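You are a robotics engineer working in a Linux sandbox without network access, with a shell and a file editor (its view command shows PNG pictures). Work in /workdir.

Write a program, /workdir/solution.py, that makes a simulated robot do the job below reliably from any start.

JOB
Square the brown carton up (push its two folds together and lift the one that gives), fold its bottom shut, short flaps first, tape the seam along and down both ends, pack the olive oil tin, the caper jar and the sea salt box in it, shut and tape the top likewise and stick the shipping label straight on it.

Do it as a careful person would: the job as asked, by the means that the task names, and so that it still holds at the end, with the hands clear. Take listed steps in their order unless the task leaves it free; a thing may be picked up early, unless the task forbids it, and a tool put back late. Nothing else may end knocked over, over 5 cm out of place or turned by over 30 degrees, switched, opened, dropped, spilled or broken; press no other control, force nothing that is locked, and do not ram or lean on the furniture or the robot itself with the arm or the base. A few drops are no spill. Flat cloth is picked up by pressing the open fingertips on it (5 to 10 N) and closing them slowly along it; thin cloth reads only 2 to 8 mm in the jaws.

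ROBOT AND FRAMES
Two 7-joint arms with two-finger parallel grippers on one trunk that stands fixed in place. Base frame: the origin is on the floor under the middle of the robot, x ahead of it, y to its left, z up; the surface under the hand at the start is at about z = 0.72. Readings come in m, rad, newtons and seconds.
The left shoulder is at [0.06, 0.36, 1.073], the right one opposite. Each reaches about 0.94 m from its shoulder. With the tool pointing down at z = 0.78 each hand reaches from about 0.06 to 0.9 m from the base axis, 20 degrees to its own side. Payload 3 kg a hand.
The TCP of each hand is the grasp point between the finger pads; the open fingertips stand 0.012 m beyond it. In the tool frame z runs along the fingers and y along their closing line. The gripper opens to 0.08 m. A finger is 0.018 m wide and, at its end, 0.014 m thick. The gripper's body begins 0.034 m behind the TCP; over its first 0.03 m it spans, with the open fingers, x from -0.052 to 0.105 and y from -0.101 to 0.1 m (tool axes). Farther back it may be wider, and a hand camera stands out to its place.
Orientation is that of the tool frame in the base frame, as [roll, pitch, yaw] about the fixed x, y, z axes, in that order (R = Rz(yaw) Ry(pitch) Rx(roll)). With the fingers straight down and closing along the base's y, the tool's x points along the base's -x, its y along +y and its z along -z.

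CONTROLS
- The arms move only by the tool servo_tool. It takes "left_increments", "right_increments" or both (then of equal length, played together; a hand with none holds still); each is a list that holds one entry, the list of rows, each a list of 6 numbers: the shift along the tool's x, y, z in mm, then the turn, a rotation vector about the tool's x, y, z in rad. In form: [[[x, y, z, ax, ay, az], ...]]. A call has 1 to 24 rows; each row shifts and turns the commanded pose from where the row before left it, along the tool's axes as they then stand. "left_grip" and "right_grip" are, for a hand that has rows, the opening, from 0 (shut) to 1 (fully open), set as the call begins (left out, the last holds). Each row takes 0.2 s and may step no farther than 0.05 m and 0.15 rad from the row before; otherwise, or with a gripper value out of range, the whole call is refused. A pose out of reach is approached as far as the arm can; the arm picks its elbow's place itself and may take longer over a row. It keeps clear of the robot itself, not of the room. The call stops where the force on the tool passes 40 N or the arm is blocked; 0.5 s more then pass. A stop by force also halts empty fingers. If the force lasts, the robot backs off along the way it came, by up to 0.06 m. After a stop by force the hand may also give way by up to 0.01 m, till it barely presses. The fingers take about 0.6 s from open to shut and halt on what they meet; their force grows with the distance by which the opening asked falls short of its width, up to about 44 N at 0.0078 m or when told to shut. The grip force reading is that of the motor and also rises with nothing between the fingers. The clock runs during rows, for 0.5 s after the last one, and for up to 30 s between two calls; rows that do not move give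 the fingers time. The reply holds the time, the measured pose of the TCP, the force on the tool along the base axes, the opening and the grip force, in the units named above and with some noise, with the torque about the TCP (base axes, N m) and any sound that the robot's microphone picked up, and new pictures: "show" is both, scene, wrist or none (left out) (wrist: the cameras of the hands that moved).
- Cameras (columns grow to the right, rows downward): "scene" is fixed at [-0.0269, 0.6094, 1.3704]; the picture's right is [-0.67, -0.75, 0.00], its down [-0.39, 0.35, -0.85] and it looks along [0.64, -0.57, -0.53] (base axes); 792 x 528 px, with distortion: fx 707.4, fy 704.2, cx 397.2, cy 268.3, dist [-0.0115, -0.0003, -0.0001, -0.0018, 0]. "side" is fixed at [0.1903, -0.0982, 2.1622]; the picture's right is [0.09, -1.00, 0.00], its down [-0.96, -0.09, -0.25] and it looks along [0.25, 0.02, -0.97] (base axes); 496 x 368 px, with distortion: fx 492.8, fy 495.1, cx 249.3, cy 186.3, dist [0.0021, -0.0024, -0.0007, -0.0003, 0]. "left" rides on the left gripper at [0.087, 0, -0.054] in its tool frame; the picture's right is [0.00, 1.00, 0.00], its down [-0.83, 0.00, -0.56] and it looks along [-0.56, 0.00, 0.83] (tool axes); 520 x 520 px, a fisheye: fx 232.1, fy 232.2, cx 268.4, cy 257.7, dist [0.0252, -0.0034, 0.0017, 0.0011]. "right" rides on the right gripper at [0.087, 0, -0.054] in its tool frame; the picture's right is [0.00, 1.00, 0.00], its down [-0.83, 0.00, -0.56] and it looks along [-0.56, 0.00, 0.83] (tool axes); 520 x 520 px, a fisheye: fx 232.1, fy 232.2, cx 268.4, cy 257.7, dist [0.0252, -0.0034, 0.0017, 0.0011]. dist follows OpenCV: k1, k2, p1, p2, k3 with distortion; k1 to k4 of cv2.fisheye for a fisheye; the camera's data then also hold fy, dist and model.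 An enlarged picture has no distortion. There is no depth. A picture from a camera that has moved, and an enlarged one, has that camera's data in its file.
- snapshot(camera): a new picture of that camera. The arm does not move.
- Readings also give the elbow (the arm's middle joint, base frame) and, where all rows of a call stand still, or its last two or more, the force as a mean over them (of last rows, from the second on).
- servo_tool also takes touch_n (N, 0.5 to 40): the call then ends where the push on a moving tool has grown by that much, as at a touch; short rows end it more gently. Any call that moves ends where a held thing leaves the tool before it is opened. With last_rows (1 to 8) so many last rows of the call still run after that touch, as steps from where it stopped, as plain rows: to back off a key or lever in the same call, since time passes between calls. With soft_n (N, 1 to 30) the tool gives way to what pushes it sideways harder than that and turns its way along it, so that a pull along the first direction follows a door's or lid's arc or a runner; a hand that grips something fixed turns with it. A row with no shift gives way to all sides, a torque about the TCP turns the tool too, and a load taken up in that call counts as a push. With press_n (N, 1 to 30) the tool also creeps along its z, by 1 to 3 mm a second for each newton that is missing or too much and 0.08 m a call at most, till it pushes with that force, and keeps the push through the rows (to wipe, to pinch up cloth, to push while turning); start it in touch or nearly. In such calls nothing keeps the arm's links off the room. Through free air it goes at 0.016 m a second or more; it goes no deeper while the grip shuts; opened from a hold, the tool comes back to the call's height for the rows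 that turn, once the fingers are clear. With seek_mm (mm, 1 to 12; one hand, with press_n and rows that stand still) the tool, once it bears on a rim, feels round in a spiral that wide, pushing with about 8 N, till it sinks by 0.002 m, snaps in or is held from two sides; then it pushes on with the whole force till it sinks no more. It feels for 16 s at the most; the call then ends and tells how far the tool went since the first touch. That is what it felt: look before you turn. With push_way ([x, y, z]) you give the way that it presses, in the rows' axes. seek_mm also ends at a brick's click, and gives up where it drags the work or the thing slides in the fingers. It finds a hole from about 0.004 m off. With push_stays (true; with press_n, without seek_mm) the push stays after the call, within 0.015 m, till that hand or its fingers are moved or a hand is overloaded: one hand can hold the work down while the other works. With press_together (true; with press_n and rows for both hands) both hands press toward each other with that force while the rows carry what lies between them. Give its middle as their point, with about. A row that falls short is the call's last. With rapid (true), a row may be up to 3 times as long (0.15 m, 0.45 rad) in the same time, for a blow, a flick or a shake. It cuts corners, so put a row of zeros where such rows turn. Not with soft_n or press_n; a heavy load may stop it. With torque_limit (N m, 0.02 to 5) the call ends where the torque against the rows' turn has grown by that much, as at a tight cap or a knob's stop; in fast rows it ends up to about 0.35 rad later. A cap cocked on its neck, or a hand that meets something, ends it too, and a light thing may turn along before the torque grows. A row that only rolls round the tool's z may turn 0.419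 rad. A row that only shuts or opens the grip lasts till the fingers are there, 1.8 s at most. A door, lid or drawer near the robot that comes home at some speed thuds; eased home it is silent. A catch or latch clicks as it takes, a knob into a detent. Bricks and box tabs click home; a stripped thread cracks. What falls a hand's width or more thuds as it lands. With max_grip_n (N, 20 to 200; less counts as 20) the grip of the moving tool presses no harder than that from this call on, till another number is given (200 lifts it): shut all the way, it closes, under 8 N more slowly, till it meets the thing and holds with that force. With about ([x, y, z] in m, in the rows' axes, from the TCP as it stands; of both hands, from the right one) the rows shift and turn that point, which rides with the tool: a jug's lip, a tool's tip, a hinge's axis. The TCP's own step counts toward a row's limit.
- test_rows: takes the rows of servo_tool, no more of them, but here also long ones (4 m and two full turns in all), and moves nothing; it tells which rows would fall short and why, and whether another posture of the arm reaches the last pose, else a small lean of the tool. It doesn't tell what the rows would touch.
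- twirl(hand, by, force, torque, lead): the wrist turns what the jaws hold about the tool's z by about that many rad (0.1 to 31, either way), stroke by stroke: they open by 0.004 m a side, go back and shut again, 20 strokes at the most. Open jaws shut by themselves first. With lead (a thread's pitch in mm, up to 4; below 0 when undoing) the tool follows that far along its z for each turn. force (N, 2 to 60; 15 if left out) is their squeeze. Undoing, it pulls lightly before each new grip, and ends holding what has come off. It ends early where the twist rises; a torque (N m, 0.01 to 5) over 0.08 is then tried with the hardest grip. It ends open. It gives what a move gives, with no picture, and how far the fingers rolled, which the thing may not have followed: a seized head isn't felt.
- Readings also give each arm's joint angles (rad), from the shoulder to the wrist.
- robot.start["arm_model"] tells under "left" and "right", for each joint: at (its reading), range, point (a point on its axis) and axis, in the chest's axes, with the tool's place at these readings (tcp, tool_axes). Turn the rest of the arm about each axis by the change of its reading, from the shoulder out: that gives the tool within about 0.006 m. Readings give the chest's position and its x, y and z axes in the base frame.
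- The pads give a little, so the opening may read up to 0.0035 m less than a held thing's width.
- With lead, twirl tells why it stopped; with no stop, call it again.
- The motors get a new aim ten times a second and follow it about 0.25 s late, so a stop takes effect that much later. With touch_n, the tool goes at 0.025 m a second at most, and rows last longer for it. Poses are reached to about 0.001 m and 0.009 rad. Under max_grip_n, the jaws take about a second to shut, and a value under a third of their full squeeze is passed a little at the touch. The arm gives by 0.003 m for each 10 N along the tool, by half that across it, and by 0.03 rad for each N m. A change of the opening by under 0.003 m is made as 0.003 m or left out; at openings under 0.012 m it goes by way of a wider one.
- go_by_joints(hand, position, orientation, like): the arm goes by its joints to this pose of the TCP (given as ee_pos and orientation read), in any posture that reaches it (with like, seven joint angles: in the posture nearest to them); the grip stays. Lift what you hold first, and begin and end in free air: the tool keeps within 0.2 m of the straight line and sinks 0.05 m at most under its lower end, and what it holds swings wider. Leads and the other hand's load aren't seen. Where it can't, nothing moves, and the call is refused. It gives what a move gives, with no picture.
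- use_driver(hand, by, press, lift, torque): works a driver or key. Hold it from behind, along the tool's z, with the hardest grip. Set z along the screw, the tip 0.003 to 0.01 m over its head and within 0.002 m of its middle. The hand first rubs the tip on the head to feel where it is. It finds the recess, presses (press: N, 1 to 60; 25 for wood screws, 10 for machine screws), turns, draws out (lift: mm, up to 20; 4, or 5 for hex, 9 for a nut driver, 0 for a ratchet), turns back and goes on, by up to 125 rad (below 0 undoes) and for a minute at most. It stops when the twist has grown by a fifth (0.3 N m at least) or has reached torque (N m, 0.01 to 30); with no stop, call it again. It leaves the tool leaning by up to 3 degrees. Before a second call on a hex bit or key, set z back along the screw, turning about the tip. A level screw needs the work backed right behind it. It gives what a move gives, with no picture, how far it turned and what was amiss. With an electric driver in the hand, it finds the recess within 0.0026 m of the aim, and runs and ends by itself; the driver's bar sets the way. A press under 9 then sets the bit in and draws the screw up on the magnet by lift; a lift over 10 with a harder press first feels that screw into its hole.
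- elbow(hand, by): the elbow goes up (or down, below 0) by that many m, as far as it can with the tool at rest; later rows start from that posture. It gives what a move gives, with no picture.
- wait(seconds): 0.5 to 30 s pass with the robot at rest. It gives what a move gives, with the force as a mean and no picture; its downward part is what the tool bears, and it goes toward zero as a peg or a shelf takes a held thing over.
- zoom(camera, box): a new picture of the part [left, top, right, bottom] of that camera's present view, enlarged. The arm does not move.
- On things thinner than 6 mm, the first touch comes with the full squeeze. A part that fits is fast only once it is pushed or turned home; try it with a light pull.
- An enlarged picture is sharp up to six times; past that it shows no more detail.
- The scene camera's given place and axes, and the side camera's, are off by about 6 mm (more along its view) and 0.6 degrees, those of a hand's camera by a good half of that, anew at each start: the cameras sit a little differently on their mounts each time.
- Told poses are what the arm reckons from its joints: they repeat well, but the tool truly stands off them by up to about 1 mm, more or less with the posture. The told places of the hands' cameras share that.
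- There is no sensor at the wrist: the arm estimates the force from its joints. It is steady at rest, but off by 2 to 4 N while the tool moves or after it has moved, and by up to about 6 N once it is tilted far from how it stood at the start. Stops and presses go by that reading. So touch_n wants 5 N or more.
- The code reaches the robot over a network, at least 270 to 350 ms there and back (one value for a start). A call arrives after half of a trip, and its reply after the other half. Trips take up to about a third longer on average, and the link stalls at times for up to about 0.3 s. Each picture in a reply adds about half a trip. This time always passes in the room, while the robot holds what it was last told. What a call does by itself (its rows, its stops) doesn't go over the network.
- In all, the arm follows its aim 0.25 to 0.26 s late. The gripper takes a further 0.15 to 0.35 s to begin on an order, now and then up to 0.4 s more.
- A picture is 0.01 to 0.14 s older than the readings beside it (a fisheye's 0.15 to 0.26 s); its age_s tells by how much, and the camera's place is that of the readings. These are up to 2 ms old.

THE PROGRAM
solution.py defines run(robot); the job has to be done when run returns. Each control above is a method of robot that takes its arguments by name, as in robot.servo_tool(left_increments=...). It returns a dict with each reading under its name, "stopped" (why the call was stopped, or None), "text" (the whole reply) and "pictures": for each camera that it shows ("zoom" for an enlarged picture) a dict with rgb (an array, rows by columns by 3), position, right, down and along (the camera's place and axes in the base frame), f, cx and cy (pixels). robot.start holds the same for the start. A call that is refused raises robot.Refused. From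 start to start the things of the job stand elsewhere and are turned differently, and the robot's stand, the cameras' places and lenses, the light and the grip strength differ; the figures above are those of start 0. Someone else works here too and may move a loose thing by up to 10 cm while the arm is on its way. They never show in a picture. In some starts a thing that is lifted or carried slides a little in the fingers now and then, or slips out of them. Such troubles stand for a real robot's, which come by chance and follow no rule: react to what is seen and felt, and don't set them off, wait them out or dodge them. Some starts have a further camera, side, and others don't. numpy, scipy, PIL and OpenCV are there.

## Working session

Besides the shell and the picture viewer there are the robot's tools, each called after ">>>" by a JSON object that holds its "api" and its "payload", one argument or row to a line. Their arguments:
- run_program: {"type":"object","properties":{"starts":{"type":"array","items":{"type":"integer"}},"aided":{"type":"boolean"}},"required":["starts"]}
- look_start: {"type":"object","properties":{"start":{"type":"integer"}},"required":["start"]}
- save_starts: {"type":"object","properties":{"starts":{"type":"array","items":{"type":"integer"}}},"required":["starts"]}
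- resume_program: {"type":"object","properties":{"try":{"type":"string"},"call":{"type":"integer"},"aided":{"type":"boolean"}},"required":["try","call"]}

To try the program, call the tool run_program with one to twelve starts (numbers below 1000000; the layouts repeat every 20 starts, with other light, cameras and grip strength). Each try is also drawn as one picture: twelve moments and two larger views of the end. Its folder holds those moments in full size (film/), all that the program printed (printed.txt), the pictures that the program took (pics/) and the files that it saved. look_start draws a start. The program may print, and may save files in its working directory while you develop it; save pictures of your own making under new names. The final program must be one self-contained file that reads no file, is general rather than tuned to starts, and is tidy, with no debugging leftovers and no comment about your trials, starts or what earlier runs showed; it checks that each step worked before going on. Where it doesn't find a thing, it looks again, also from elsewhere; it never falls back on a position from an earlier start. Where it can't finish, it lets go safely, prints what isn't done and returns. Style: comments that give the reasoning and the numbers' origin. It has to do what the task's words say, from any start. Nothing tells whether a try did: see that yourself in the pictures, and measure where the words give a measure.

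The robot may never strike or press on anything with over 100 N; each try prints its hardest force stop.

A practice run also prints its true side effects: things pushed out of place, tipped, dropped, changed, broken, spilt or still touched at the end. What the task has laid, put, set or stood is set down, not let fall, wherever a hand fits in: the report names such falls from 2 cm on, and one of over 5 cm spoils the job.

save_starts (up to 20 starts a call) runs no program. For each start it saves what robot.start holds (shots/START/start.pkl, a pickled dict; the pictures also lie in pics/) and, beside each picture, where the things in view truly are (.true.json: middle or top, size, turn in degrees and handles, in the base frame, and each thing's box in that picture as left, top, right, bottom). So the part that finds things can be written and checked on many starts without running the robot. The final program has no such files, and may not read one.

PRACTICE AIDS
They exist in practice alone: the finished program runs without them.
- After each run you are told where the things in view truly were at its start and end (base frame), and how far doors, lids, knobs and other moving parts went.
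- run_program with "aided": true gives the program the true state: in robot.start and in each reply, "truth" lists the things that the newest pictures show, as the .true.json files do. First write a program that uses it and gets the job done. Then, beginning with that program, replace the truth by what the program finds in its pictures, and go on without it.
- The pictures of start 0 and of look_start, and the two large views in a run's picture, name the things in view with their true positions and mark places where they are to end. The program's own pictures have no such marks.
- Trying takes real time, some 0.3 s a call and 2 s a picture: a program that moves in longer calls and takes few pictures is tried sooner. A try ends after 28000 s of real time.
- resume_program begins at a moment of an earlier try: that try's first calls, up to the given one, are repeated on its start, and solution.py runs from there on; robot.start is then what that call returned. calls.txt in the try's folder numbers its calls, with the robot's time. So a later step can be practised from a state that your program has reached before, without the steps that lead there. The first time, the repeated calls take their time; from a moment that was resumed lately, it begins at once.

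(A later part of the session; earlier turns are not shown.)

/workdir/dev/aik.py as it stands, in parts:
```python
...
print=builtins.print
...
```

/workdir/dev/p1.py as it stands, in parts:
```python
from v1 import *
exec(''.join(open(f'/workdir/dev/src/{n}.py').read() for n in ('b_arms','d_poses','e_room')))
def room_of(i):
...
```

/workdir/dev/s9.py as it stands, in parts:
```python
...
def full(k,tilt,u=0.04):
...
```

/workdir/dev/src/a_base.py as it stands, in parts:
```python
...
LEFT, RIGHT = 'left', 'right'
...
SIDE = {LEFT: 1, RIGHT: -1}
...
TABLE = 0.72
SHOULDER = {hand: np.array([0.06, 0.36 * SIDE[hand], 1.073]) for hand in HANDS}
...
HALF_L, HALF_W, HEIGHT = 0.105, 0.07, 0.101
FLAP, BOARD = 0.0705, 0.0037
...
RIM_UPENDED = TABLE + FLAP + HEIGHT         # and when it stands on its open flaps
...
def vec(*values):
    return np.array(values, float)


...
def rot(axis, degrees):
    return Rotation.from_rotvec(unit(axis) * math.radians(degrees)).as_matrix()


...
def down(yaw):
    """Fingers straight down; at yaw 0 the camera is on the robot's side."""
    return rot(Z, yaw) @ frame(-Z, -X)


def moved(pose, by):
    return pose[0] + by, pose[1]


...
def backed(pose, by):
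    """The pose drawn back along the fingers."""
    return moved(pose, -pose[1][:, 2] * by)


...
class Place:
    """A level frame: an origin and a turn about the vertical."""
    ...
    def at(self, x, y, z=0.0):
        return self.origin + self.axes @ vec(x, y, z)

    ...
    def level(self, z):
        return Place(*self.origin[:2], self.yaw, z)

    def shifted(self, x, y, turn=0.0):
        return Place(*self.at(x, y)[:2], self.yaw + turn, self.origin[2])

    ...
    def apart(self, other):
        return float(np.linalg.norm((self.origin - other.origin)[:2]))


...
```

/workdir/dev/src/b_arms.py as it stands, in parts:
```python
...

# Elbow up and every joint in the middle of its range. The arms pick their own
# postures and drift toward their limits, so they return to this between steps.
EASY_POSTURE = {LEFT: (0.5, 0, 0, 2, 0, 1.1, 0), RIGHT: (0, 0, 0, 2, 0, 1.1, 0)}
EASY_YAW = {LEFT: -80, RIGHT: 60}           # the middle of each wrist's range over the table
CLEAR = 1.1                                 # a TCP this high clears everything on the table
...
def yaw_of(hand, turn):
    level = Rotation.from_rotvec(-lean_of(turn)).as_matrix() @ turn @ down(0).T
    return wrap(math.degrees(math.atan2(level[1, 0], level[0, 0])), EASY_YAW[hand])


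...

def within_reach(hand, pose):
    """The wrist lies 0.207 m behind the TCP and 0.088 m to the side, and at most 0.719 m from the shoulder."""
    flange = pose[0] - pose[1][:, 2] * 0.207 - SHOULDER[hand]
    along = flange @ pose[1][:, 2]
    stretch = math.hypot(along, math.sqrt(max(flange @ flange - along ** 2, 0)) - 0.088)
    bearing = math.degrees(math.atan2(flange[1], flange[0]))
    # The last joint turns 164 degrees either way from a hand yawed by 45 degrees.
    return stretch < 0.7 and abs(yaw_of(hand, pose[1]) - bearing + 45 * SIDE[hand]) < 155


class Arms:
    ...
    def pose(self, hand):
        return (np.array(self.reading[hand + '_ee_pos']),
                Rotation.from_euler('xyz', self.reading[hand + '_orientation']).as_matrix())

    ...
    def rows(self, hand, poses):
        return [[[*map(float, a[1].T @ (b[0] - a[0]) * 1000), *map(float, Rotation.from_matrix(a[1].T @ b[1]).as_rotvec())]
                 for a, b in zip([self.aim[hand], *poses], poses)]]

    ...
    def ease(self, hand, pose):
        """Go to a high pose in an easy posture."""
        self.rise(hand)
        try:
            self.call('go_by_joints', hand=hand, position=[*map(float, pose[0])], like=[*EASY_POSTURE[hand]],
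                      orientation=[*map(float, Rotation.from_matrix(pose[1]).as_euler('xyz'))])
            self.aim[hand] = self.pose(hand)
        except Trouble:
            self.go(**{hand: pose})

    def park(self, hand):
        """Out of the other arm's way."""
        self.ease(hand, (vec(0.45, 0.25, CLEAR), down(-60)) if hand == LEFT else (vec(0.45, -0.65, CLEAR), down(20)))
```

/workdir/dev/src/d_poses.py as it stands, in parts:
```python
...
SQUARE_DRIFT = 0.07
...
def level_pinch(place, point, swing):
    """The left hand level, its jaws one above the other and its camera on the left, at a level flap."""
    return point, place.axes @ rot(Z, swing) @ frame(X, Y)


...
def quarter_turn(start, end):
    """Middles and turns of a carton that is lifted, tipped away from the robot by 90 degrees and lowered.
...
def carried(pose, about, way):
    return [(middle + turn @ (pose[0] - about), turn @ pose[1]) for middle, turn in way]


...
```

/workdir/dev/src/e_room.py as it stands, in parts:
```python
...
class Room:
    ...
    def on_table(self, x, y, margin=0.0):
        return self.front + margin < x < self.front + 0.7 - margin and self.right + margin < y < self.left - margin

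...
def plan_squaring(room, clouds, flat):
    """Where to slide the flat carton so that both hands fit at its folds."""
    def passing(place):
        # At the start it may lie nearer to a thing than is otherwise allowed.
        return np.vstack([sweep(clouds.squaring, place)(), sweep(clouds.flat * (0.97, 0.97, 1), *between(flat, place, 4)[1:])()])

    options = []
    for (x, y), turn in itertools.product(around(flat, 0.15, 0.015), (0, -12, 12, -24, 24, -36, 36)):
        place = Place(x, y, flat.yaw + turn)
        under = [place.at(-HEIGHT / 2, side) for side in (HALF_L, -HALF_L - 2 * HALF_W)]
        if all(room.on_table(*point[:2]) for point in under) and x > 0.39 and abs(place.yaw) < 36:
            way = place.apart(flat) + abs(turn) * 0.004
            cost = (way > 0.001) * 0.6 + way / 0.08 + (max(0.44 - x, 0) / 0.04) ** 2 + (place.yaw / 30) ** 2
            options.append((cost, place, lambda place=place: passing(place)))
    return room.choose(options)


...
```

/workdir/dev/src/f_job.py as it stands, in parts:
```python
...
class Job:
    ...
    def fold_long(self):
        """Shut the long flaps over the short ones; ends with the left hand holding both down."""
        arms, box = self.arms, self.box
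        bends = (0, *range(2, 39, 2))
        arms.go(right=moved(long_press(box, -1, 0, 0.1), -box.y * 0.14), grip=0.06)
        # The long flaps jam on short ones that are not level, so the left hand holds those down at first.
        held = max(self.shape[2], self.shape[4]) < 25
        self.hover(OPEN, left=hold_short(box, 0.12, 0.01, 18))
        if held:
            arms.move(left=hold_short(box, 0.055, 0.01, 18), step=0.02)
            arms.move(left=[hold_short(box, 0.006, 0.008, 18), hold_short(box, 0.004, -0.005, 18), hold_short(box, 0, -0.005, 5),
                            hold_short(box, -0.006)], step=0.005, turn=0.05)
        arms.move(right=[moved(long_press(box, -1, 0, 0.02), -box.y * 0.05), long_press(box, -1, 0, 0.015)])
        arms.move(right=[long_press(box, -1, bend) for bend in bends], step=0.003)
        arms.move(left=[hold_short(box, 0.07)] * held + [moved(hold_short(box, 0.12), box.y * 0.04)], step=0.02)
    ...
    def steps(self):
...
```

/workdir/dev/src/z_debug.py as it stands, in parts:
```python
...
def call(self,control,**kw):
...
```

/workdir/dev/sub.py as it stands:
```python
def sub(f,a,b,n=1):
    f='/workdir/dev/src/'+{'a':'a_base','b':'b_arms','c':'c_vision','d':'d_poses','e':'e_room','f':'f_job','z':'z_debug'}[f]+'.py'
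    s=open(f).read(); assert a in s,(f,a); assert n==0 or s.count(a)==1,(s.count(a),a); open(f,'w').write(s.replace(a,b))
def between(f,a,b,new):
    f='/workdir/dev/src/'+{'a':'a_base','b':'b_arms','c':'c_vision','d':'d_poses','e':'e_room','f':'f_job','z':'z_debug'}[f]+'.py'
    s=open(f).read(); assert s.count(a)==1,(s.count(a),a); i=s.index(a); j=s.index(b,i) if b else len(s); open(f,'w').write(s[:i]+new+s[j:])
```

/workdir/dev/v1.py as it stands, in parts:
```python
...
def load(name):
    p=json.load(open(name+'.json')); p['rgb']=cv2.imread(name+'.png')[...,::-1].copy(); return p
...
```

```bash
cd /workdir; grep -h "see\|plan_squ" runs/066_start{1,2,5,6,7}/log.txt | grep "plan_\|(5[0-9]) a"; sed -n 18,26p runs/066_start4/q.txt | cut -c1-220; cat dev/sub.py; cat dev/p5.py | head -60
```

```text
  plan_squaring (463,-85,-11.7) ['olive oil tin'] 10.8s
  plan_squaring (471,-88,-11.0)  0.1s
  #55 see (456,-158,-11.0) d(-1,-1) (58) a0.84 e(-1.3,-0.1,-0.2)max1.7 dyaw-0.0 lw=58
  plan_squaring (486,-42,-6.2)  2.1s
  plan_squaring (450,-44,-1.3)  0.2s
  plan_squaring (452,-44,-1.3)  0.1s
  #49 see (451,-111,-1.2) d(0,3) (57) a0.80 e(-1.3,1.6,0.0)max2.4 dyaw-0.2 lw=57
  plan_squaring (473,-110,-12.1)  1.5s
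  plan_squaring (479,-112,-10.7)  0.1s
  #37 see (466,-178,-10.8) d(-0,2) (57) a0.91 e(-0.4,0.0,-0.0)max1.0 dyaw0.2 lw=57
  plan_squaring (475,-5,-12.6) ['caper jar'] 8.8s
  plan_squaring (480,4,-16.2)  8.3s
  plan_squaring (482,1,-13.7)  1.3s
  #68 see (466,-66,-13.6) d(1,1) (56) a0.87 e(-1.2,0.8,-0.3)max2.1 dyaw0.4 lw=57
  plan_squaring (422,-174,-16.7)  6.8s
  plan_squaring (425,-173,-14.9)  6.3s
  #37 see (405,-238,-15.5) d(-1,2) (56) a0.83 e(-1.0,0.5,-0.2)max1.6 dyaw-0.5 lw=57
28 68 servo L(486,-55,1100) F(1,0,-1) o80.0 q(0.2,0.1,0.6,1.8,-0.1,1.2,-1.2) R(374,-255,1098) F(1,-1,-2) o80.0 q(-0.4,-0.9,0.6,2.6,0.5,1.3,-1.2)
29 70 go_by L(361,-57,1005) F(2,-2,-1) o80.0 q(0.7,-0.1,0.2,2.5,0.1,0.4,-0.1) R(374,-256,1098) F(1,-1,-2) o80.0 q(-0.4,-0.9,0.6,2.6,0.5,1.3,-1.2)
30 74 go_by L(361,-57,1006) F(2,-0,-2) o80.0 q(0.7,-0.1,0.2,2.5,0.1,0.5,-0.1) R(499,-254,1006) F(0,0,-3) o80.0 q(-1.5,0.9,1.8,2.3,-0.7,1.2,-1.5)
33 79 servo L(510,8,851) F(0,-0,0) o50.0 q(0.5,0.4,0.1,2.2,-0.1,0.6,-1.3) R(353,-316,857) F(1,-0,-1) o50.0 q(-2.2,0.4,1.9,3.0,-0.8,0.4,-0.6)
37 82 servo L(510,9,902) F(0,-0,-2) o50.0 q(0.5,0.3,0.2,2.2,-0.1,0.7,-1.3) R(353,-316,857) F(1,-0,-1) o50.0 q(-2.2,0.4,1.9,3.0,-0.8,0.4,-0.6)
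38 84 servo L(510,10,1101) F(2,1,-1) o50.0 q(0.5,0.0,0.2,2.0,0.0,1.1,-1.3) R(353,-316,857) F(0,-0,-1) o50.0 q(-2.2,0.4,1.9,3.0,-0.8,0.4,-0.6)
39 86 servo L(510,10,1100) F(1,1,-1) o50.0 q(0.5,0.0,0.2,2.0,0.0,1.1,-1.3) R(351,-324,907) F(0,-0,-3) o50.0 q(-2.3,0.7,2.1,3.0,-0.8,0.7,-0.6)
40 88 servo L(510,10,1100) F(1,1,-1) o50.0 q(0.5,0.0,0.2,2.0,0.0,1.1,-1.3) R(350,-324,1100) F(1,-0,-3) o50.0 q(-2.3,1.1,2.5,2.7,-0.5,1.3,-0.6)
41 90 go_by L(396,6,1127) F(2,0,-3) o50.0 q(0.5,-0.4,0.3,2.4,0.2,0.8,-0.3) R(351,-323,1100) F(1,-0,-3) o50.0 q(-2.3,1.1,2.5,2.7,-0.5,1.3,-0.6)
def sub(f,a,b,n=1):
    f='/workdir/dev/src/'+{'a':'a_base','b':'b_arms','c':'c_vision','d':'d_poses','e':'e_room','f':'f_job','z':'z_debug'}[f]+'.py'
    s=open(f).read(); assert a in s,(f,a); assert n==0 or s.count(a)==1,(s.count(a),a); open(f,'w').write(s.replace(a,b))
def between(f,a,b,new):
    f='/workdir/dev/src/'+{'a':'a_base','b':'b_arms','c':'c_vision','d':'d_poses','e':'e_room','f':'f_job','z':'z_debug'}[f]+'.py'
    s=open(f).read(); assert s.count(a)==1,(s.count(a),a); i=s.index(a); j=s.index(b,i) if b else len(s); open(f,'w').write(s[:i]+new+s[j:])
exec(open("p4.py").read().split("\nif __name__")[0])
class Dry(Job):
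    def __init__(s,i): s.clouds=CL; s.room,flat=room_of(i); s.expect('lying',flat,[2]); s.log=f'{i:2d} '
    def cleared(s,planner,*a):
        room=s.room; room.stuck=set()
        while True:
            plan=planner(room,*a)
            if plan.choice is None: raise Trouble(planner.__name__)
            for n in plan.blocking:
                if not s.set_aside(n,plan.points): room.stuck.add(n); s.log+=f'[stuck {n[-3:]}]'; break
            else:
                g=min((v,k) for k,v in room.gaps(plan.points,room.solids()).items() if not(planner is plan_pick and k==a[0])) if plan.points is not None else (1,'')
                s.log+=planner.__name__[5:8]+(fp(plan.choice) if planner in(plan_squaring,plan_labelling,plan_pick) else '')+(f'<{g[1][-4:]}{g[0]*1000:.0f}>' if g[0]<0.01 else '')+' '
                return plan.choice
    def set_aside(s,n,needed):
        grip=plan_pick(s.room,n,s.carton_solid(),False).choice
        spot=grip and plan_parking(s.room,n,grip,s.carton_solid(),needed,s.wanted,s.top).choice
        if spot: s.log+=f'[{n[-3:]}>{fp(spot)}]'; s.room.goods[n]=spot
        return spot
    def run(s):
        room=s.room; b=plan_bottom(room,CL); s.station=b.choice
        t=plan_top(room,CL); s.top=t.choice; s.wanted=np.vstack([b.points,t.points,plan_short_flaps(room,CL,s.station).points,plan_clamping(room,CL,s.station).points])
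        g=s.cleared(plan_squaring,CL,s.box)
        if g.apart(s.box)>.001 or abs(g.yaw-s.box.yaw)>1: s.cleared(plan_sliding,s.box,g)
        s.expect('lying',g.shifted(0,-SQUARE_DRIFT),[59])
        s.expect('upended',s.cleared(plan_short_flaps,CL,s.station),[0]*5)
        s.expect('upended',s.cleared(plan_bottom,CL),[0,90,90,90,90])
        s.expect('upended',s.cleared(plan_clamping,CL,s.box),[0,90,90,90,90])
        s.expect('on end',s.cleared(plan_on_end,CL,s.box),[0]*4)
        s.top=s.cleared(plan_top,CL)
        for n in GOODS:
            if crowding(room,n,room.goods[n],s.top)>8 and not s.set_aside(n,sweep(CL.top,s.top)()): s.log+='(later '+n[-3:]+')'
        s.expect('upright',s.top,[0,0,-77,0,-77]); s.carton_solid=lambda:open_carton(s.top)
        for n in GOODS:
            if plan_pick(room,n,s.carton_solid(),True).choice is None:
                if not s.set_aside(n,dots(s.carton_blocks())): raise Trouble('no pick '+n)
            s.cleared(plan_pick,n,s.carton_solid(),True); del room.goods[n]
        s.cleared(plan_labelling,CL,s.box)
if __name__=='__main__':
  for i in map(int,sys.argv[1:]):
    d=Dry(i); t=time.time()
    try: d.run()
    except Trouble as e: d.log+='FAIL '+str(e)
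    print(d.log,'%.0fs'%(time.time()-t),flush=True)
```

```bash
cd /workdir; python3 - <<'E'
import re,glob
for f in sorted(glob.glob('runs/066*/q.txt')):
    prev=None; out=[]
    for l in open(f):
        m=re.findall(r'([LR])\(([^)]*)\) F\([^)]*\) o\S+ q\(([^)]*)\)',l)
        if prev and 'go_by' in l:
            for a,b in zip(prev,m):
                if max(abs(float(x)-float(y)) for x,y in zip(a[1].split(','),b[1].split(',')))>5:
                    q=[float(x) for x in b[2].split(',')]
                    if abs(q[0])>1 or abs(q[2])>1: out.append(f"{l.split()[0]}{b[0]}({b[1]})q({b[2]})")
        prev=m
    print(f[5:15],*out[:6])
E
cat dev/aik.py | head -70; python3 -c "
import pickle;s=pickle.load(open('shots/0/start.pkl','rb'));import pprint;pprint.pprint(s['arm_model']['right'],width=200,compact=True)"
```

```text
066_start0 6R(601,-188,1006)q(-1.0,0.7,1.4,2.0,-0.5,1.2,-1.6) 36R(587,-124,1006)q(-0.9,0.7,1.4,2.0,-0.4,1.1,-1.5) 53R(605,-161,1083)q(-1.0,0.6,1.5,1.8,-0.3,1.3,-1.6) 71R(535,-286,1127)q(1.8,-1.2,-1.2,2.0,-0.8,1.7,-1.4) 84R(531,-291,1128)q(1.8,-1.2,-1.2,2.0,-0.7,1.7,-1.4) 96R(555,-286,1128)q(-1.5,0.6,1.8,2.0,-0.3,1.4,-1.8)
066_start1 6R(570,-298,1006)q(-1.4,0.9,1.6,2.1,-0.6,1.3,-1.6) 36R(518,-252,1006)q(1.7,-0.7,-1.4,2.3,-0.4,1.1,-1.6) 53R(520,-290,1083)q(1.5,-0.6,-1.2,2.2,-0.3,1.3,-1.7) 71R(550,-300,1127)q(1.8,-1.2,-1.2,2.0,-0.8,1.7,-1.4) 84R(546,-304,1127)q(1.8,-1.2,-1.2,2.0,-0.8,1.7,-1.4) 96R(550,-301,1128)q(1.8,-1.2,-1.2,2.0,-0.8,1.7,-1.4)
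066_start2 6R(612,-199,1006)q(-1.0,1.0,1.5,1.9,-0.7,1.3,-1.4) 18R(547,-209,1006)q(-1.2,0.9,1.6,2.2,-0.6,1.2,-1.5) 30R(517,-212,1006)q(-1.3,0.8,1.7,2.3,-0.6,1.1,-1.5) 47R(518,-248,1084)q(1.7,-1.0,-1.3,2.2,-0.6,1.4,-1.4) 65R(571,-311,1127)q(-1.5,0.7,1.8,1.9,-0.4,1.5,-1.7) 78R(566,-317,1127)q(-1.5,0.7,1.8,2.0,-0.3,1.4,-1.8)
066_start3 6R(573,-367,1006)q(-1.4,1.1,1.7,2.1,-0.8,1.4,-1.6) 18R(477,-387,1006)q(1.4,-1.4,-1.3,2.3,-0.9,1.6,-1.5) 35R(488,-422,1083)q(1.5,-1.4,-1.2,2.2,-0.8,1.8,-1.5) 39L(289,-300,1100)q(1.1,0.5,0.2,1.3,-0.1,1.3,-0.3) 48R(484,-380,1128)q(1.6,-1.4,-1.1,2.1,-0.8,1.8,-1.4) 52R(486,-420,1078)q(1.5,-1.4,-1.2,2.2,-0.9,1.8,-1.5)
066_start4 6R(614,-201,1006)q(-1.0,1.0,1.5,1.9,-0.7,1.3,-1.4) 18R(526,-199,1006)q(-1.3,0.6,1.6,2.3,-0.4,1.1,-1.6) 30R(499,-254,1006)q(-1.5,0.9,1.8,2.3,-0.7,1.2,-1.5) 42R(534,-191,1127)q(-1.3,0.7,1.8,2.0,-0.4,1.4,-1.5) 46R(500,-252,1006)q(-1.5,0.9,1.8,2.3,-0.7,1.2,-1.5) 58R(534,-191,1127)q(-1.3,0.7,1.8,2.0,-0.4,1.4,-1.5)
066_start5 6R(592,-293,1006)q(-1.3,1.0,1.6,2.0,-0.7,1.3,-1.6) 18R(527,-277,1006)q(1.7,-0.8,-1.4,2.3,-0.5,1.2,-1.6) 35R(528,-315,1084)q(1.7,-1.2,-1.2,2.1,-0.8,1.6,-1.4) 53R(551,-300,1127)q(1.8,-1.2,-1.2,2.0,-0.8,1.7,-1.4) 66R(548,-305,1128)q(1.8,-1.2,-1.2,2.0,-0.8,1.7,-1.4) 78R(551,-301,1127)q(1.8,-1.2,-1.2,2.0,-0.8,1.7,-1.4)
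066_start6 6R(540,-200,1006)q(-1.3,0.6,1.6,2.2,-0.3,1.1,-1.6) 37R(529,-172,1006)q(-1.2,0.6,1.6,2.2,-0.4,1.0,-1.5) 49R(529,-161,1006)q(-1.2,0.6,1.6,2.2,-0.4,1.0,-1.5) 66R(526,-201,1083)q(-1.3,0.8,1.8,2.1,-0.5,1.3,-1.5) 84R(530,-280,1128)q(1.6,-0.8,-1.2,2.1,-0.4,1.4,-1.6) 97R(524,-285,1127)q(1.5,-0.7,-1.2,2.1,-0.4,1.4,-1.7)
066_start7 6R(481,-322,1006)q(1.6,-1.4,-1.3,2.4,-1.0,1.6,-1.3) 18R(471,-339,1006)q(1.5,-1.4,-1.3,2.4,-0.9,1.6,-1.4) 35R(466,-373,1083)q(1.5,-1.4,-1.1,2.3,-0.8,1.7,-1.4) 54R(550,-301,1127)q(1.8,-1.2,-1.2,2.0,-0.8,1.7,-1.4) 67R(545,-309,1127)q(1.8,-1.2,-1.2,2.0,-0.8,1.7,-1.4) 79R(551,-300,1128)q(1.8,-1.2,-1.2,2.0,-0.8,1.7,-1.4)
"""analytic IK (all postures) + capsule model, physical Franka conventions inside; q in reading conventions outside"""
from kin import *
print=builtins.print
SH={'right':A(0.06,-0.36,1.073),'left':A(0.06,0.36,1.073)}
def nrm(v): return v/np.linalg.norm(v,axis=-1,keepdims=True)
def dot(a,b): return (a*b).sum(-1)
def ang(a,b,ax): return np.arctan2(dot(np.cross(a,b),ax),dot(a,b))
LIM=ARM['right'].lim
L1=np.hypot(.316,.0825); L2=np.hypot(.384,.0825); B1=np.arctan2(.0825,.316); B2=np.arctan2(.0825,.384)
def sols(h,p,R,n=90):
    sg=1 if h=='right' else -1; lim=ARM[h].lim
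    q7=np.linspace(lim[6,0],lim[6,1],n); z=R[:,2]; S=SH[h]
    th=-sg*q7
    x6=(-R[:,0])*np.cos(th)[:,None]+np.cross(z,-R[:,0])*np.sin(th)[:,None]   # from wrist point to flange axis
    Pw=p-0.207*z-0.088*x6; a6=np.cross(x6,z)
    d=np.linalg.norm(Pw-S,axis=1); u=(Pw-S)/d[:,None]
    with np.errstate(invalid='ignore'):
        gw=np.arccos((d*d+L2*L2-L1*L1)/(2*d*L2)); gs=np.arccos((d*d+L1*L1-L2*L2)/(2*d*L1))
        g=gw+B2; up_=u-a6*dot(u,a6)[:,None]; m=np.linalg.norm(up_,axis=1); up_/=m[:,None]; e=np.arccos(np.cos(g)/m)
    out=[]
    for s in (1,-1):
        a5=up_*np.cos(e)[:,None]+s*np.cross(a6,up_)*np.sin(e)[:,None]
        v=-nrm(a5-u*dot(a5,u)[:,None]); a4=np.cross(v,u)
        t=gs+B1; a3=u*np.cos(t)[:,None]+v*np.sin(t)[:,None]; El=S+L1*(u*np.cos(gs)[:,None]+v*np.sin(gs)[:,None])
        q4=t+g; q6=ang(a5,np.broadcast_to(z,a5.shape),a6); q6=(q6+1.8)%(2*np.pi)-1.8; q5=ang(a4,a6,a5)
        for s2 in (1,-1):
            q2=s2*np.arccos(a3[:,2]); q1=np.arctan2(s2*a3[:,1],s2*a3[:,0]); a2=np.c_[-np.sin(q1),np.cos(q1),0*q1]; q3=ang(a2,a4,a3)
            q=np.c_[sg*q1,q2,sg*q3,q4,sg*q5,q6,q7]; out.append(np.c_[q,El])
    o=np.vstack(out); o=o[~np.isnan(o).any(1)]
    mg=np.minimum(o[:,:7]-lim[:,0],lim[:,1]-o[:,:7]).min(1)
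    return o[mg>0,:7],o[mg>0,7:],mg[mg>0]
def caps(h,q):
    p,R,P,W=ARM[h].fk(q); sg=1 if h=='right' else -1; S=SH[h]; a3=sg*W[2]; a4=W[3]; a5=sg*W[4]; a6=W[5]; z=R[:,2]; w=P[4]; E=P[3]; x,y=R[:,0],R[:,1]
    f=p-0.207*z; bl=unit(-x+y) 
    return dict(base=(S-Z*0.3,S-Z*0.1,.075),sh=(S-W[1]*.06,S+W[1]*.06,.06),upper=(S+a3*.1,S+a3*.25,.06),elbow=(E-a4*.06,E+a4*.06,.06),fore=(w-a5*.33,w-a5*.22,.06),
      strut=(w-a5*.2+a6*.07,w-a5*.05+a6*.085,.028),cheek=(w-a6*.0,w+a6*.075,.055),l6=(f-z*.035,f+z*.09,.048),
      hand=(p-z*.07-y*.075,p-z*.07+y*.075,.035),cam=(p+x*.087-z*.054,p+x*.035-z*.115,.02))
def segd(a,b,c,d):
    t=np.linspace(0,1,12)[:,None]; P=a+(b-a)*t; v=d-c; s=np.clip((P-c)@v/(v@v),0,1)[:,None]; return np.linalg.norm(P-c-s*v,axis=1).min()
def gap(ql,qr):
    Lc,Rc=caps('left',ql),caps('right',qr)
    return min((segd(*a[:2],*b[:2])-a[2]-b[2],i+'/'+j) for i,a in Lc.items() for j,b in Rc.items())
def selfgap(h,q):
    c=caps(h,q); return min((segd(*c[i][:2],*c[j][:2])-c[i][2]-c[j][2],i+'/'+j) for i in ('cheek','l6','hand','cam') for j in ('base','sh','upper'))
def best(h,p,R):
    q,E,m=sols(h,p,R)
    if not len(q): return None,-1
    i=np.argmax(E[:,2]+np.minimum(m,0.25)*0.5-0.002*np.abs(q[:,[0,2,4]]).sum(1)); return q[i],m[i]
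if __name__=='__main__':
    for h in ARM:
        a=ARM[h]; p,R=a.fk(a.at)[:2]; q,E,m=sols(h,p,R,400); i=np.abs(q-a.at).sum(1).argmin(); print(q[i],a.at,len(q))
        q0=np.array([.3,.5,.4,2.2,.9,1.3,-.5]); p,R=a.fk(q0)[:2]; q,E,m=sols(h,p,R,400); i=np.abs(q-q0).sum(1).argmin(); print(q[i])
{'at': [0.10472, 0.16284, 0.08622, 1.90852, -0.01588, 1.07128, 0.19809],
 'axis': [[0.0, 0.0, 1.0], [-0.1046, 0.9945, 0.0], [0.1613, 0.017, 0.9868], [-0.1887, 0.9819, 0.014], [0.8606, 0.1722, -0.4793], [-0.1962, 0.9806, 0.0], [-0.0004, -0.0001, -1.0]],
 'point': [[0.06, -0.36, 0.0], [0.06, -0.36, 0.0], [0.111, -0.3546, 0.3118], [0.1909, -0.3391, 0.2985], [0.5604, -0.2665, 0.1868], [0.5604, -0.2665, 0.1868], [0.6466, -0.2492, 0.0798]],
 'range': [[-2.86234, 2.86234], [-1.72788, 1.72788], [-2.86234, 2.86234], [0.10472, 3.03687], [-2.86234, 2.86234], [-0.57596, 3.12414], [-3.64774, 2.07694]],
 'slides': [False, False, False, False, False, False, False],
 'tcp': [0.6466, -0.2492, -0.0202],
 'tool_axes': [[-1.0, 0.0006, 0.0004], [0.0006, 1.0, -0.0001], [-0.0004, -0.0001, -1.0]]}
```

```bash
cd /workdir/dev; python3 - <<'E'
from sub import *
sub('f',"held = max(self.shape[2], self.shape[4]) < 25","held = bool(max(self.shape[2], self.shape[4]) < 25)")
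between('b',"# Elbow up and every joint","EASY_YAW","")
sub('b',"def within_reach(hand, pose):",'''def easy_posture(hand, pose):
    """About the joint angles that reach the pose with the elbow up.

    The arms pick their own postures and drift toward their limits, so they return to this between steps.
    """
    x, y, _ = pose[0] - pose[1][:, 2] * 0.207 - SHOULDER[hand]
    bearing = math.atan2(y, x)
    return [-SIDE[hand] * bearing, 0, 0, 2, 0, 1.1, SIDE[hand] * (math.radians(yaw_of(hand, pose[1])) - bearing)]


def within_reach(hand, pose):''')
sub('b',"like=[*EASY_POSTURE[hand]]","like=easy_posture(hand, pose)")
E
cat > e44.py <<'E'
def run(robot):
    job=Job(robot); arms=job.arms; arms.park(RIGHT)
    global print
    out=print
    import builtins
    for x in (0.39,0.42,0.45,0.48,0.52,0.56):
        line=f'{x:.2f} '
        for y in (-0.34,-0.28,-0.22,-0.15,-0.06,0.04):
            first=True
            for yaw in (0,-30,-15,15,30):
                flat=Place(x,y,yaw); rise=math.radians(57)
                lean = vec(0, -math.cos(rise), math.sin(rise)) * HALF_W
                middle = flat.shifted(0, lean[1]).level(TABLE + BOARD + lean[2])
                point = flat.at(*(2 * lean + vec(0.021 - HEIGHT / 2 - FLAP, 0.017, 1.5 * BOARD)))
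                print=lambda *a:None
                if first: arms.ease(LEFT, (vec(*point[:2], CLEAR) + vec(-0.03, 0.05, 0), down(-90))); first=False; res={}
                way=quarter_turn(middle,Place(0.48,-0.19,-10,RIM_UPENDED - HEIGHT / 2)); s=''
                for swing in (-8,-20,-35,-50):
                    pinch = level_pinch(middle, point, swing)
                    before = moved(pinch, -middle.x * 0.045)
                    approach = [(before[0] + Z * 0.15 - middle.x * 0.02, rot(middle.y, 40) @ pinch[1]), before]
                    t=arms.call('test_rows',left_increments=arms.rows(LEFT,[*approach, pinch, *carried(pinch, middle.origin, way)]))['text']
                    s+='.' if 'fall short' not in t else 'A' if 'other arm' in t else 'B' if 'body' in t else 'J' if 'joint' in t else '?'
                res[yaw]=s
            line+=f'| {y:.2f}: '+' '.join(res[k] for k in sorted(res))+' '
        out(line)
E
./B e44.py
```

```text
(no output)
```

>>> {"api": "run_program", "payload": {
  "starts": [5]
}}

```text
start 5: the program crashed; ended at 222 s after 511 calls; force stops 0; side effects: none; picture: runs/067_start5/film.png
truly, at the start (base frame, m): brown carton middle [0.518, -0.125, 0.722], turned -90.0 degrees; olive oil tin middle [0.422, 0.16, 0.74], turned -38.0 degrees; brown carton inside top [0.473, -0.125, 0.793], turned -90.0 degrees; caper jar middle [0.596, 0.136, 0.753], turned -19.0 degrees; sea salt box middle [0.755, 0.088, 0.74], turned -99.0 degrees; shipping label middle [0.743, -0.045, 0.795], turned -90.0 degrees; brown carton back top flap middle [0.604, -0.265, 0.731], turned to 0.0 degrees (shut 90.0, open 0.0); brown carton back wall middle [0.518, -0.265, 0.731], turned to 178.0 degrees (shut 90.0,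 open 0.0); brown carton front top flap middle [0.604, -0.125, 0.722], turned to 0.0 degrees (shut 90.0, open 0.0); green lid middle [0.513, 0.265, 0.732], turned -90.0 degrees; brown carton right top flap middle [0.6, -0.3, 0.724], turned to -0.0 degrees (shut 90.0, open 0.0); brown carton left top flap middle [0.6, -0.09, 0.728], turned to 0.0 degrees (shut 90.0, open 0.0); blue lid middle [0.598, 0.265, 0.732], turned -90.0 degrees; brown carton right wall middle [0.518, -0.3, 0.724], turned to 2.0 degrees (shut 90.0, open 0.0); brown carton left wall middle [0.518, -0.09, 0.728], turned to 2.0 degrees (shut 90.0, open 0.0); black lid middle [0.428, 0.265, 0.732], turned -90.0 degrees
truly, at the end (base frame, m): brown carton middle [0.518, -0.125, 0.722], turned -90.0 degrees; olive oil tin middle [0.422, 0.16, 0.74], turned -38.0 degrees; brown carton inside top [0.473, -0.125, 0.793], turned -90.0 degrees; caper jar middle [0.596, 0.136, 0.753], turned -19.0 degrees; sea salt box middle [0.755, 0.088, 0.74], turned -99.0 degrees; shipping label middle [0.743, -0.045, 0.795], turned -90.0 degrees; brown carton back bottom flap middle [0.432, -0.265, 0.731], turned to 0.0 degrees (shut 90.0, open 0.0); brown carton right bottom flap middle [0.435, -0.3, 0.724], turned to -0.0 degrees (shut 90.0, open 0.0); brown carton back wall middle [0.518, -0.265, 0.731], turned to 178.0 degrees (shut 90.0, open 0.0); brown carton right wall middle [0.518, -0.3, 0.724], turned to 2.0 degrees (shut 90.0, open 0.0); red tape gun middle [0.552, -0.476, 0.749], turned 10.0 degrees; brown carton back top flap middle [0.604, -0.265, 0.731], turned to 0.0 degrees (shut 90.0, open 0.0); brown carton front bottom flap middle [0.432, -0.125, 0.722], turned to 0.0 degrees (shut 90.0,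 open 0.0); brown carton left bottom flap middle [0.436, -0.09, 0.728], turned to 0.0 degrees (shut 90.0, open 0.0)
truly, parts that move: brown carton back top flap turns from 90 (shut) to 0 (open) degrees: 0 at the start, 0 to 0 on the way, 0 at the end; brown carton back wall turns from 90 (shut) to 0 (open) degrees: 178 at the start, 178 to 178 on the way, 178 at the end; brown carton front top flap turns from 90 (shut) to 0 (open) degrees: 0 at the start, 0 to 0 on the way, 0 at the end; brown carton right top flap turns from 90 (shut) to 0 (open) degrees: -0 at the start, -0 to -0 on the way, -0 at the end; brown carton left top flap turns from 90 (shut) to 0 (open) degrees: 0 at the start, 0 to 0 on the way, 0 at the end; brown carton right wall turns from 90 (shut) to 0 (open) degrees: 2 at the start, 2 to 2 on the way, 2 at the end; brown carton left wall turns from 90 (shut) to 0 (open) degrees: 2 at the start, 2 to 2 on the way, 2 at the end; brown carton back bottom flap turns from 90 (shut) to 0 (open) degrees: 0 at the start, 0 to 0 on the way, 0 at the end
Traceback (most recent call last):
  File "solution.py", line 364, in ease
    self.call('go_by_joints', hand=hand, position=[*map(float, pose[0])], like=easy_posture(hand, pose),
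    ~~~~~~~~~^^^^^^^^^^^^^^^^^^^^^^^^^^^^^^^^^^^^^^^^^^^^^^^^^^^^^^^^^^^^^^^^^^^^^^^^^^^^^^^^^^^^^^^^^^^
  File "solution.py", line 2040, in call
    try: r=_call(self,control,**kw)
           ~~~~~^^^^^^^^^^^^^^^^^^^
  File "solution.py", line 276, in call
    raise Trouble(f'{control} was refused: {refusal}') from None
<run_path>.Trouble: go_by_joints was refused: it found no way there; nothing moved

During handling of the above exception, another exception occurred:

Traceback (most recent call last):
  File "solution.py", line 2140, in run
    if first: arms.ease(LEFT, (vec(*point[:2], CLEAR) + vec(-0.03, 0.05, 0), down(-90))); first=False; res={}
              ~~~~~~~~~^^^^^^^^^^^^^^^^^^^^^^^^^^^^^^^^^^^^^^^^^^^^^^^^^^^^^^^^^^^^^^^^^
  File "solution.py", line 368, in ease
    self.go(**{hand: pose})
    ~~~~~~~^^^^^^^^^^^^^^^^
  File "solution.py", line 343, in go
    return self.move(**options)
           ~~~~~~~~~^^^^^^^^^^^
  File "solution.py", line 332, in move
    raise Trouble(reply['stopped'] or 'a pose was out of reach')
<run_path>.Trouble: a pose was out of reach
```

```bash
cd /workdir; dev/L 260
```

```text
/workdir/runs/067_start5
0.39 | -0.34: AAAA AAAA AAAA AAAA AAAA | -0.28: AAAA AAAA AAAA AAAA AAAA | -0.22: B.JJ AA.J AAAA AAAA AAAA | -0.15: B.JJ BBJJ ABBJ AAAJ AAAA | -0.06: B.JJ BBBJ BBBJ BBBJ AA.J | 0.04: JBJJ BBBJ BBBJ BBBJ ...J 
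0.42 | -0.34: AAAA AAAA AAAA AAAA AAAA | -0.28: AAJJ AAAA AAAA AAAA AAAA | -0.22: ..JJ A..J AAAJ AAAA AAAA | -0.15: ..JJ ..JJ A..J AA.J AAAA | -0.06: ..JJ ..JJ ...J B..J AA.J | 0.04: BBJJ ..JJ B.JJ ...J ...J 
0.45 | -0.34: AAJJ AAAA AAAA AAAA ?AAA | -0.28: ..JJ AA.J AAAJ AAAA AAAA | -0.22: ..JJ ..JJ AA.J AAA. AAAA | -0.15: ..JJ ..JJ A..J AA.J AAAA | -0.06: .JJJ ..JJ ...J A..J AA.J | 0.04: BBJJ ..JJ ..JJ ...J ...J 
0.48 | -0.34: ..JJ AA.J AAAJ AAAA ??AA | -0.28: ..JJ A..J AAAJ AAAA AAAA | -0.22: ..JJ ..JJ AA.J AAA. AAAA | -0.15: .JJJ ..JJ ...J AA.J AAA. | -0.06: .JJJ ..JJ ...J ...J AA.J | 0.04: JJJJ ..JJ ..JJ ...J ...J 
    return self.move(**options)
           ~~~~~~~~~^^^^^^^^^^^
  File "solution.py", line 332, in move
    raise Trouble(reply['stopped'] or 'a pose was out of reach')
<run_path>.Trouble: a pose was out of reach
```

```bash
cd /workdir/dev; cat > k4.py <<'E'
exec(''.join(open(f'/workdir/dev/src/{n}.py').read() for n in ('a_base','b_arms','c_vision','d_poses','e_room')))
import re
rows=[]
for l in open('/workdir/runs/067_start5/log.txt'):
    if '|' not in l: continue
    p=l.split('|'); x=float(p[0])
    for c in p[1:]:
        y,r=c.split(':'); y=float(y)
        for yaw,s in zip((-30,-15,0,15,30),r.split()):
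            flat=Place(x,y,yaw); rise=math.radians(57)
            lean = vec(0, -math.cos(rise), math.sin(rise)) * HALF_W
            point = flat.at(*(2 * lean + vec(0.021 - HEIGHT / 2 - FLAP, 0.017, 1.5 * BOARD)))
            for sw,ch in zip((-8,-20,-35,-50),s):
                pin=level_pinch(flat,point,sw); w=pin[0]-flat.x*0.045-pin[1][:,2]*0.207
                rows.append((ch,x,y,yaw,sw,w[0],w[1],np.linalg.norm((w-SHOULDER[RIGHT])[:2])))
import collections
img=np.full((700,900,3),255,np.uint8)
for ch,x,y,yaw,sw,wx,wy,d in rows:
    if ch=='J': continue
    cv2.circle(img,(int(450-wy*1000-100),int(500-wx*1500)),3,{'.':(0,160,0),'A':(0,0,255),'B':(255,0,0)}.get(ch,(0,0,0)),-1)
for yy in np.arange(-0.5,0.31,0.1): cv2.line(img,(int(350-yy*1000),0),(int(350-yy*1000),700),(200,200,200)); cv2.putText(img,'%.1f'%yy,(int(350-yy*1000),690),0,.4,(0,0,0))
for xx in np.arange(-0.1,0.31,0.05): cv2.line(img,(0,int(500-xx*1500)),(900,int(500-xx*1500)),(200,200,200)); cv2.putText(img,'%.2f'%xx,(0,int(500-xx*1500)),0,.4,(0,0,0))
cv2.imwrite('/tmp/a.png',img)
E
python3 k4.py
```

```text
(no output)
```

View /tmp/a.png

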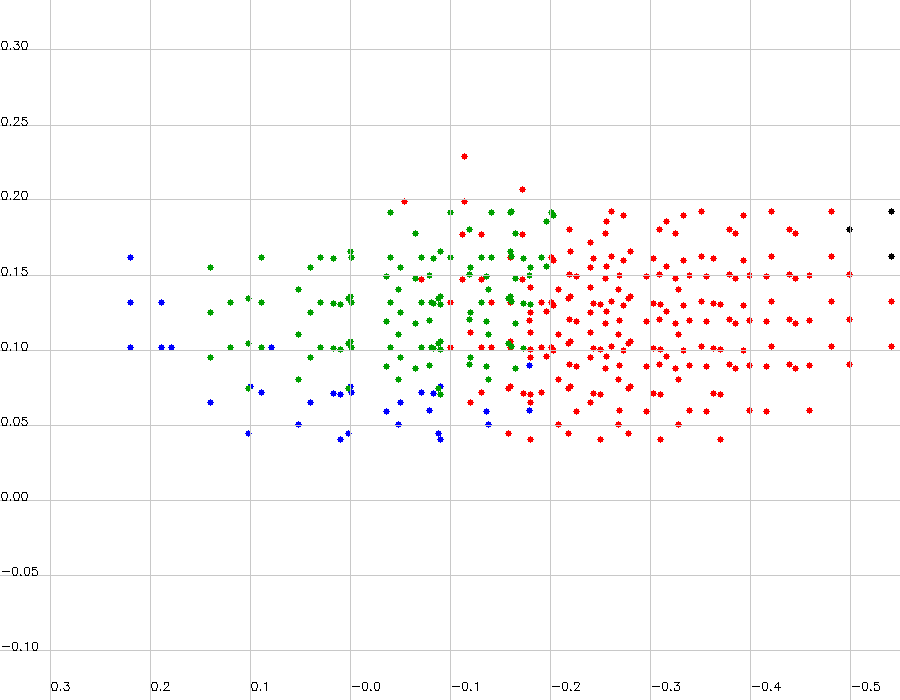

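```bash
cd /workdir/dev; python3 - <<'E'
from sub import *
sub('e',"""        if all(room.on_table(*point[:2]) for point in under) and x > 0.39 and abs(place.yaw) < 36:
            way = place.apart(flat) + abs(turn) * 0.004
            cost = (way > 0.001) * 0.6 + way / 0.08 + (max(0.44 - x, 0) / 0.04) ** 2 + (place.yaw / 30) ** 2
""","""        # Where the left wrist is when it comes to pinch the risen carton's flap, swung to the left.
        # By test_rows it meets the trunk before x = 0.08 and the right arm's base beyond y = -0.17.
        wrist = backed(level_pinch(place, place.at(-0.145, -SQUARE_DRIFT - 0.06), -35), 0.207)[0]
        spare = min(wrist[0] - 0.08, wrist[1] + 0.17)
        if all(room.on_table(*point[:2]) for point in under) and spare > 0 and abs(place.yaw) < 36:
            way = place.apart(flat) + abs(turn) * 0.004
            cost = (way > 0.001) * 0.6 + way / 0.08 + (max(0.04 - spare, 0) / 0.025) ** 2 + (place.yaw / 30) ** 2
""")
E
(python3 p5.py 0 1 2 3 4 5 6 7 8 9 > /tmp/p1.txt & python3 p5.py 10 11 12 13 14 15 16 17 18 19 > /tmp/p2.txt; wait); cat /tmp/p1.txt /tmp/p2.txt | cut -c1-230
```

```text
 0 [tin>(530,254,-22)]squ(485,35,29) sli sho bot cla on_ top pic(180, -14, 0) pic(30, 16, 0) pic(180, 0, 0) lab(466,-144,42)  14s
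 1 [tin>(389,143,225)]squ(463,-88,-12) sli sho bot cla on_ top pic(0, -14, 0) pic(75, 16, 0) pic(180, 0, 0) lab(542,-280,29)  14s
 2 squ(483,-45,-6) sli sho bot cla on_ top [box>(795,243,65)]pic(0, -14, 0) pic(30, 16, 0) pic(0, 0, 0) lab(504,-207,34)  7s
 3 [jar>(569,16,0)]squ(466,-177,-9) sli sho bot cla on_ top [box>(764,46,-100)][jar>(629,1,0)]pic(180, -14, 0) pic(75, 16, 0) pic(180, 0, 0) lab(544,-311,25)  15s
 4 squ(476,-33,-17)< tin9> sli sho bot cla on_ top pic(0, -14, 0) pic(75, 16, 0) pic(180, 0, 0) lab(477,-191,39)  14s
 5 squ(472,-112,-12) sli sho bot cla on_ top pic(180, -14, 0) pic(30, 16, 0) pic(0, 0, 0) lab(536,-267,41)  5s
 6 [jar>(605,200,0)]squ(490,11,-12)< tin10> sli sho bot cla on_ top pic(180, -14, 0) pic(75, 16, 0) pic(0, 0, 0) lab(493,-193,29)  11s
 7 squ(422,-172,-17) sli sho bot cla on_ top pic(180, -14, 0) pic(120, 16, 0) pic(180, 0, 0) lab(505,-293,30)  7s
 8 squ(419,-65,-32) sli sho bot cla on_ top<abel6> pic(0, -14, 0) pic(165, 16, 0) pic(0, 0, -15) lab(473,-179,48)  12s
 9 [jar>(375,-32,-90)]squ(470,-225,-24) sli sho bot cla on_ top<eder6> pic(180, -14, 0) pic(165, 16, 0) pic(180, 0, 0) lab(519,-328,25)  9s
10 squ(398,-9,-19)< tin8> sli sho bot cla on_ top pic(180, -14, 0) pic(165, 16, 0) pic(180, 0, 0) lab(410,-206,8)  8s
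11 squ(418,-168,-15)< tin10> sli sho bot cla on_ top pic(0, -14, 0) pic(75, 16, 0) pic(0, 0, 0) lab(505,-293,30)  8s
12 squ(407,-154,-27)<ndle7> sli sho bot cla on_ top<eder6> pic(0, -14, 0) pic(75, 16, 0) pic(0, 0, 0)<lids8> lab(510,-192,34)  7s
13 squ(448,-118,-10) sli sho bot cla on_ top pic(180, -14, 0) pic(165, 16, 0) pic(180, 0, 0) lab(475,-258,17)  6s
14 squ(443,-116,-24)< tin10> sli sho bot cla on_ top<eder6> [jar>(295,-31,0)]pic(180, -14, 0) pic(75, 16, 0) pic(180, 0, 0) lab(502,-231,20)  15s
15 squ(521,-103,-15) sli sho bot cla on_ top [box>(629,10,68)]pic(180, -14, 0) pic(75, 16, 0) pic(0, 0, 0) lab(484,-26,5)  5s
16 [jar>(450,56,-56)]squ(448,-247,-20)< tin10> sli sho bot cla on_ top pic(180, -14, 0) pic(120, 16, 0) pic(180, 0, 0) lab(519,-328,25)  7s
17 squ(490,-203,-33)< jar8> sho bot cla on_ top pic(180, -14, 0) pic(75, 16, 0) pic(180, 0, 0) lab(503,-282,31)  9s
18 squ(403,-111,-14)< tin7> sli sho bot cla on_ top<eder6> pic(0, -14, 0) pic(105, 16, 0) pic(180, 0, 15)<eder8> lab(489,-225,36)  8s
19 [tin>(713,25,167)]squ(457,-83,2) sli sho bot cla on_ top pic(180, -14, 0)< jar4> pic(30, 16, 0) pic(0, 0, 0) lab(533,-274,23)  11s
```

```bash
cd /workdir; dev/B
```

```text
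(no output)
```

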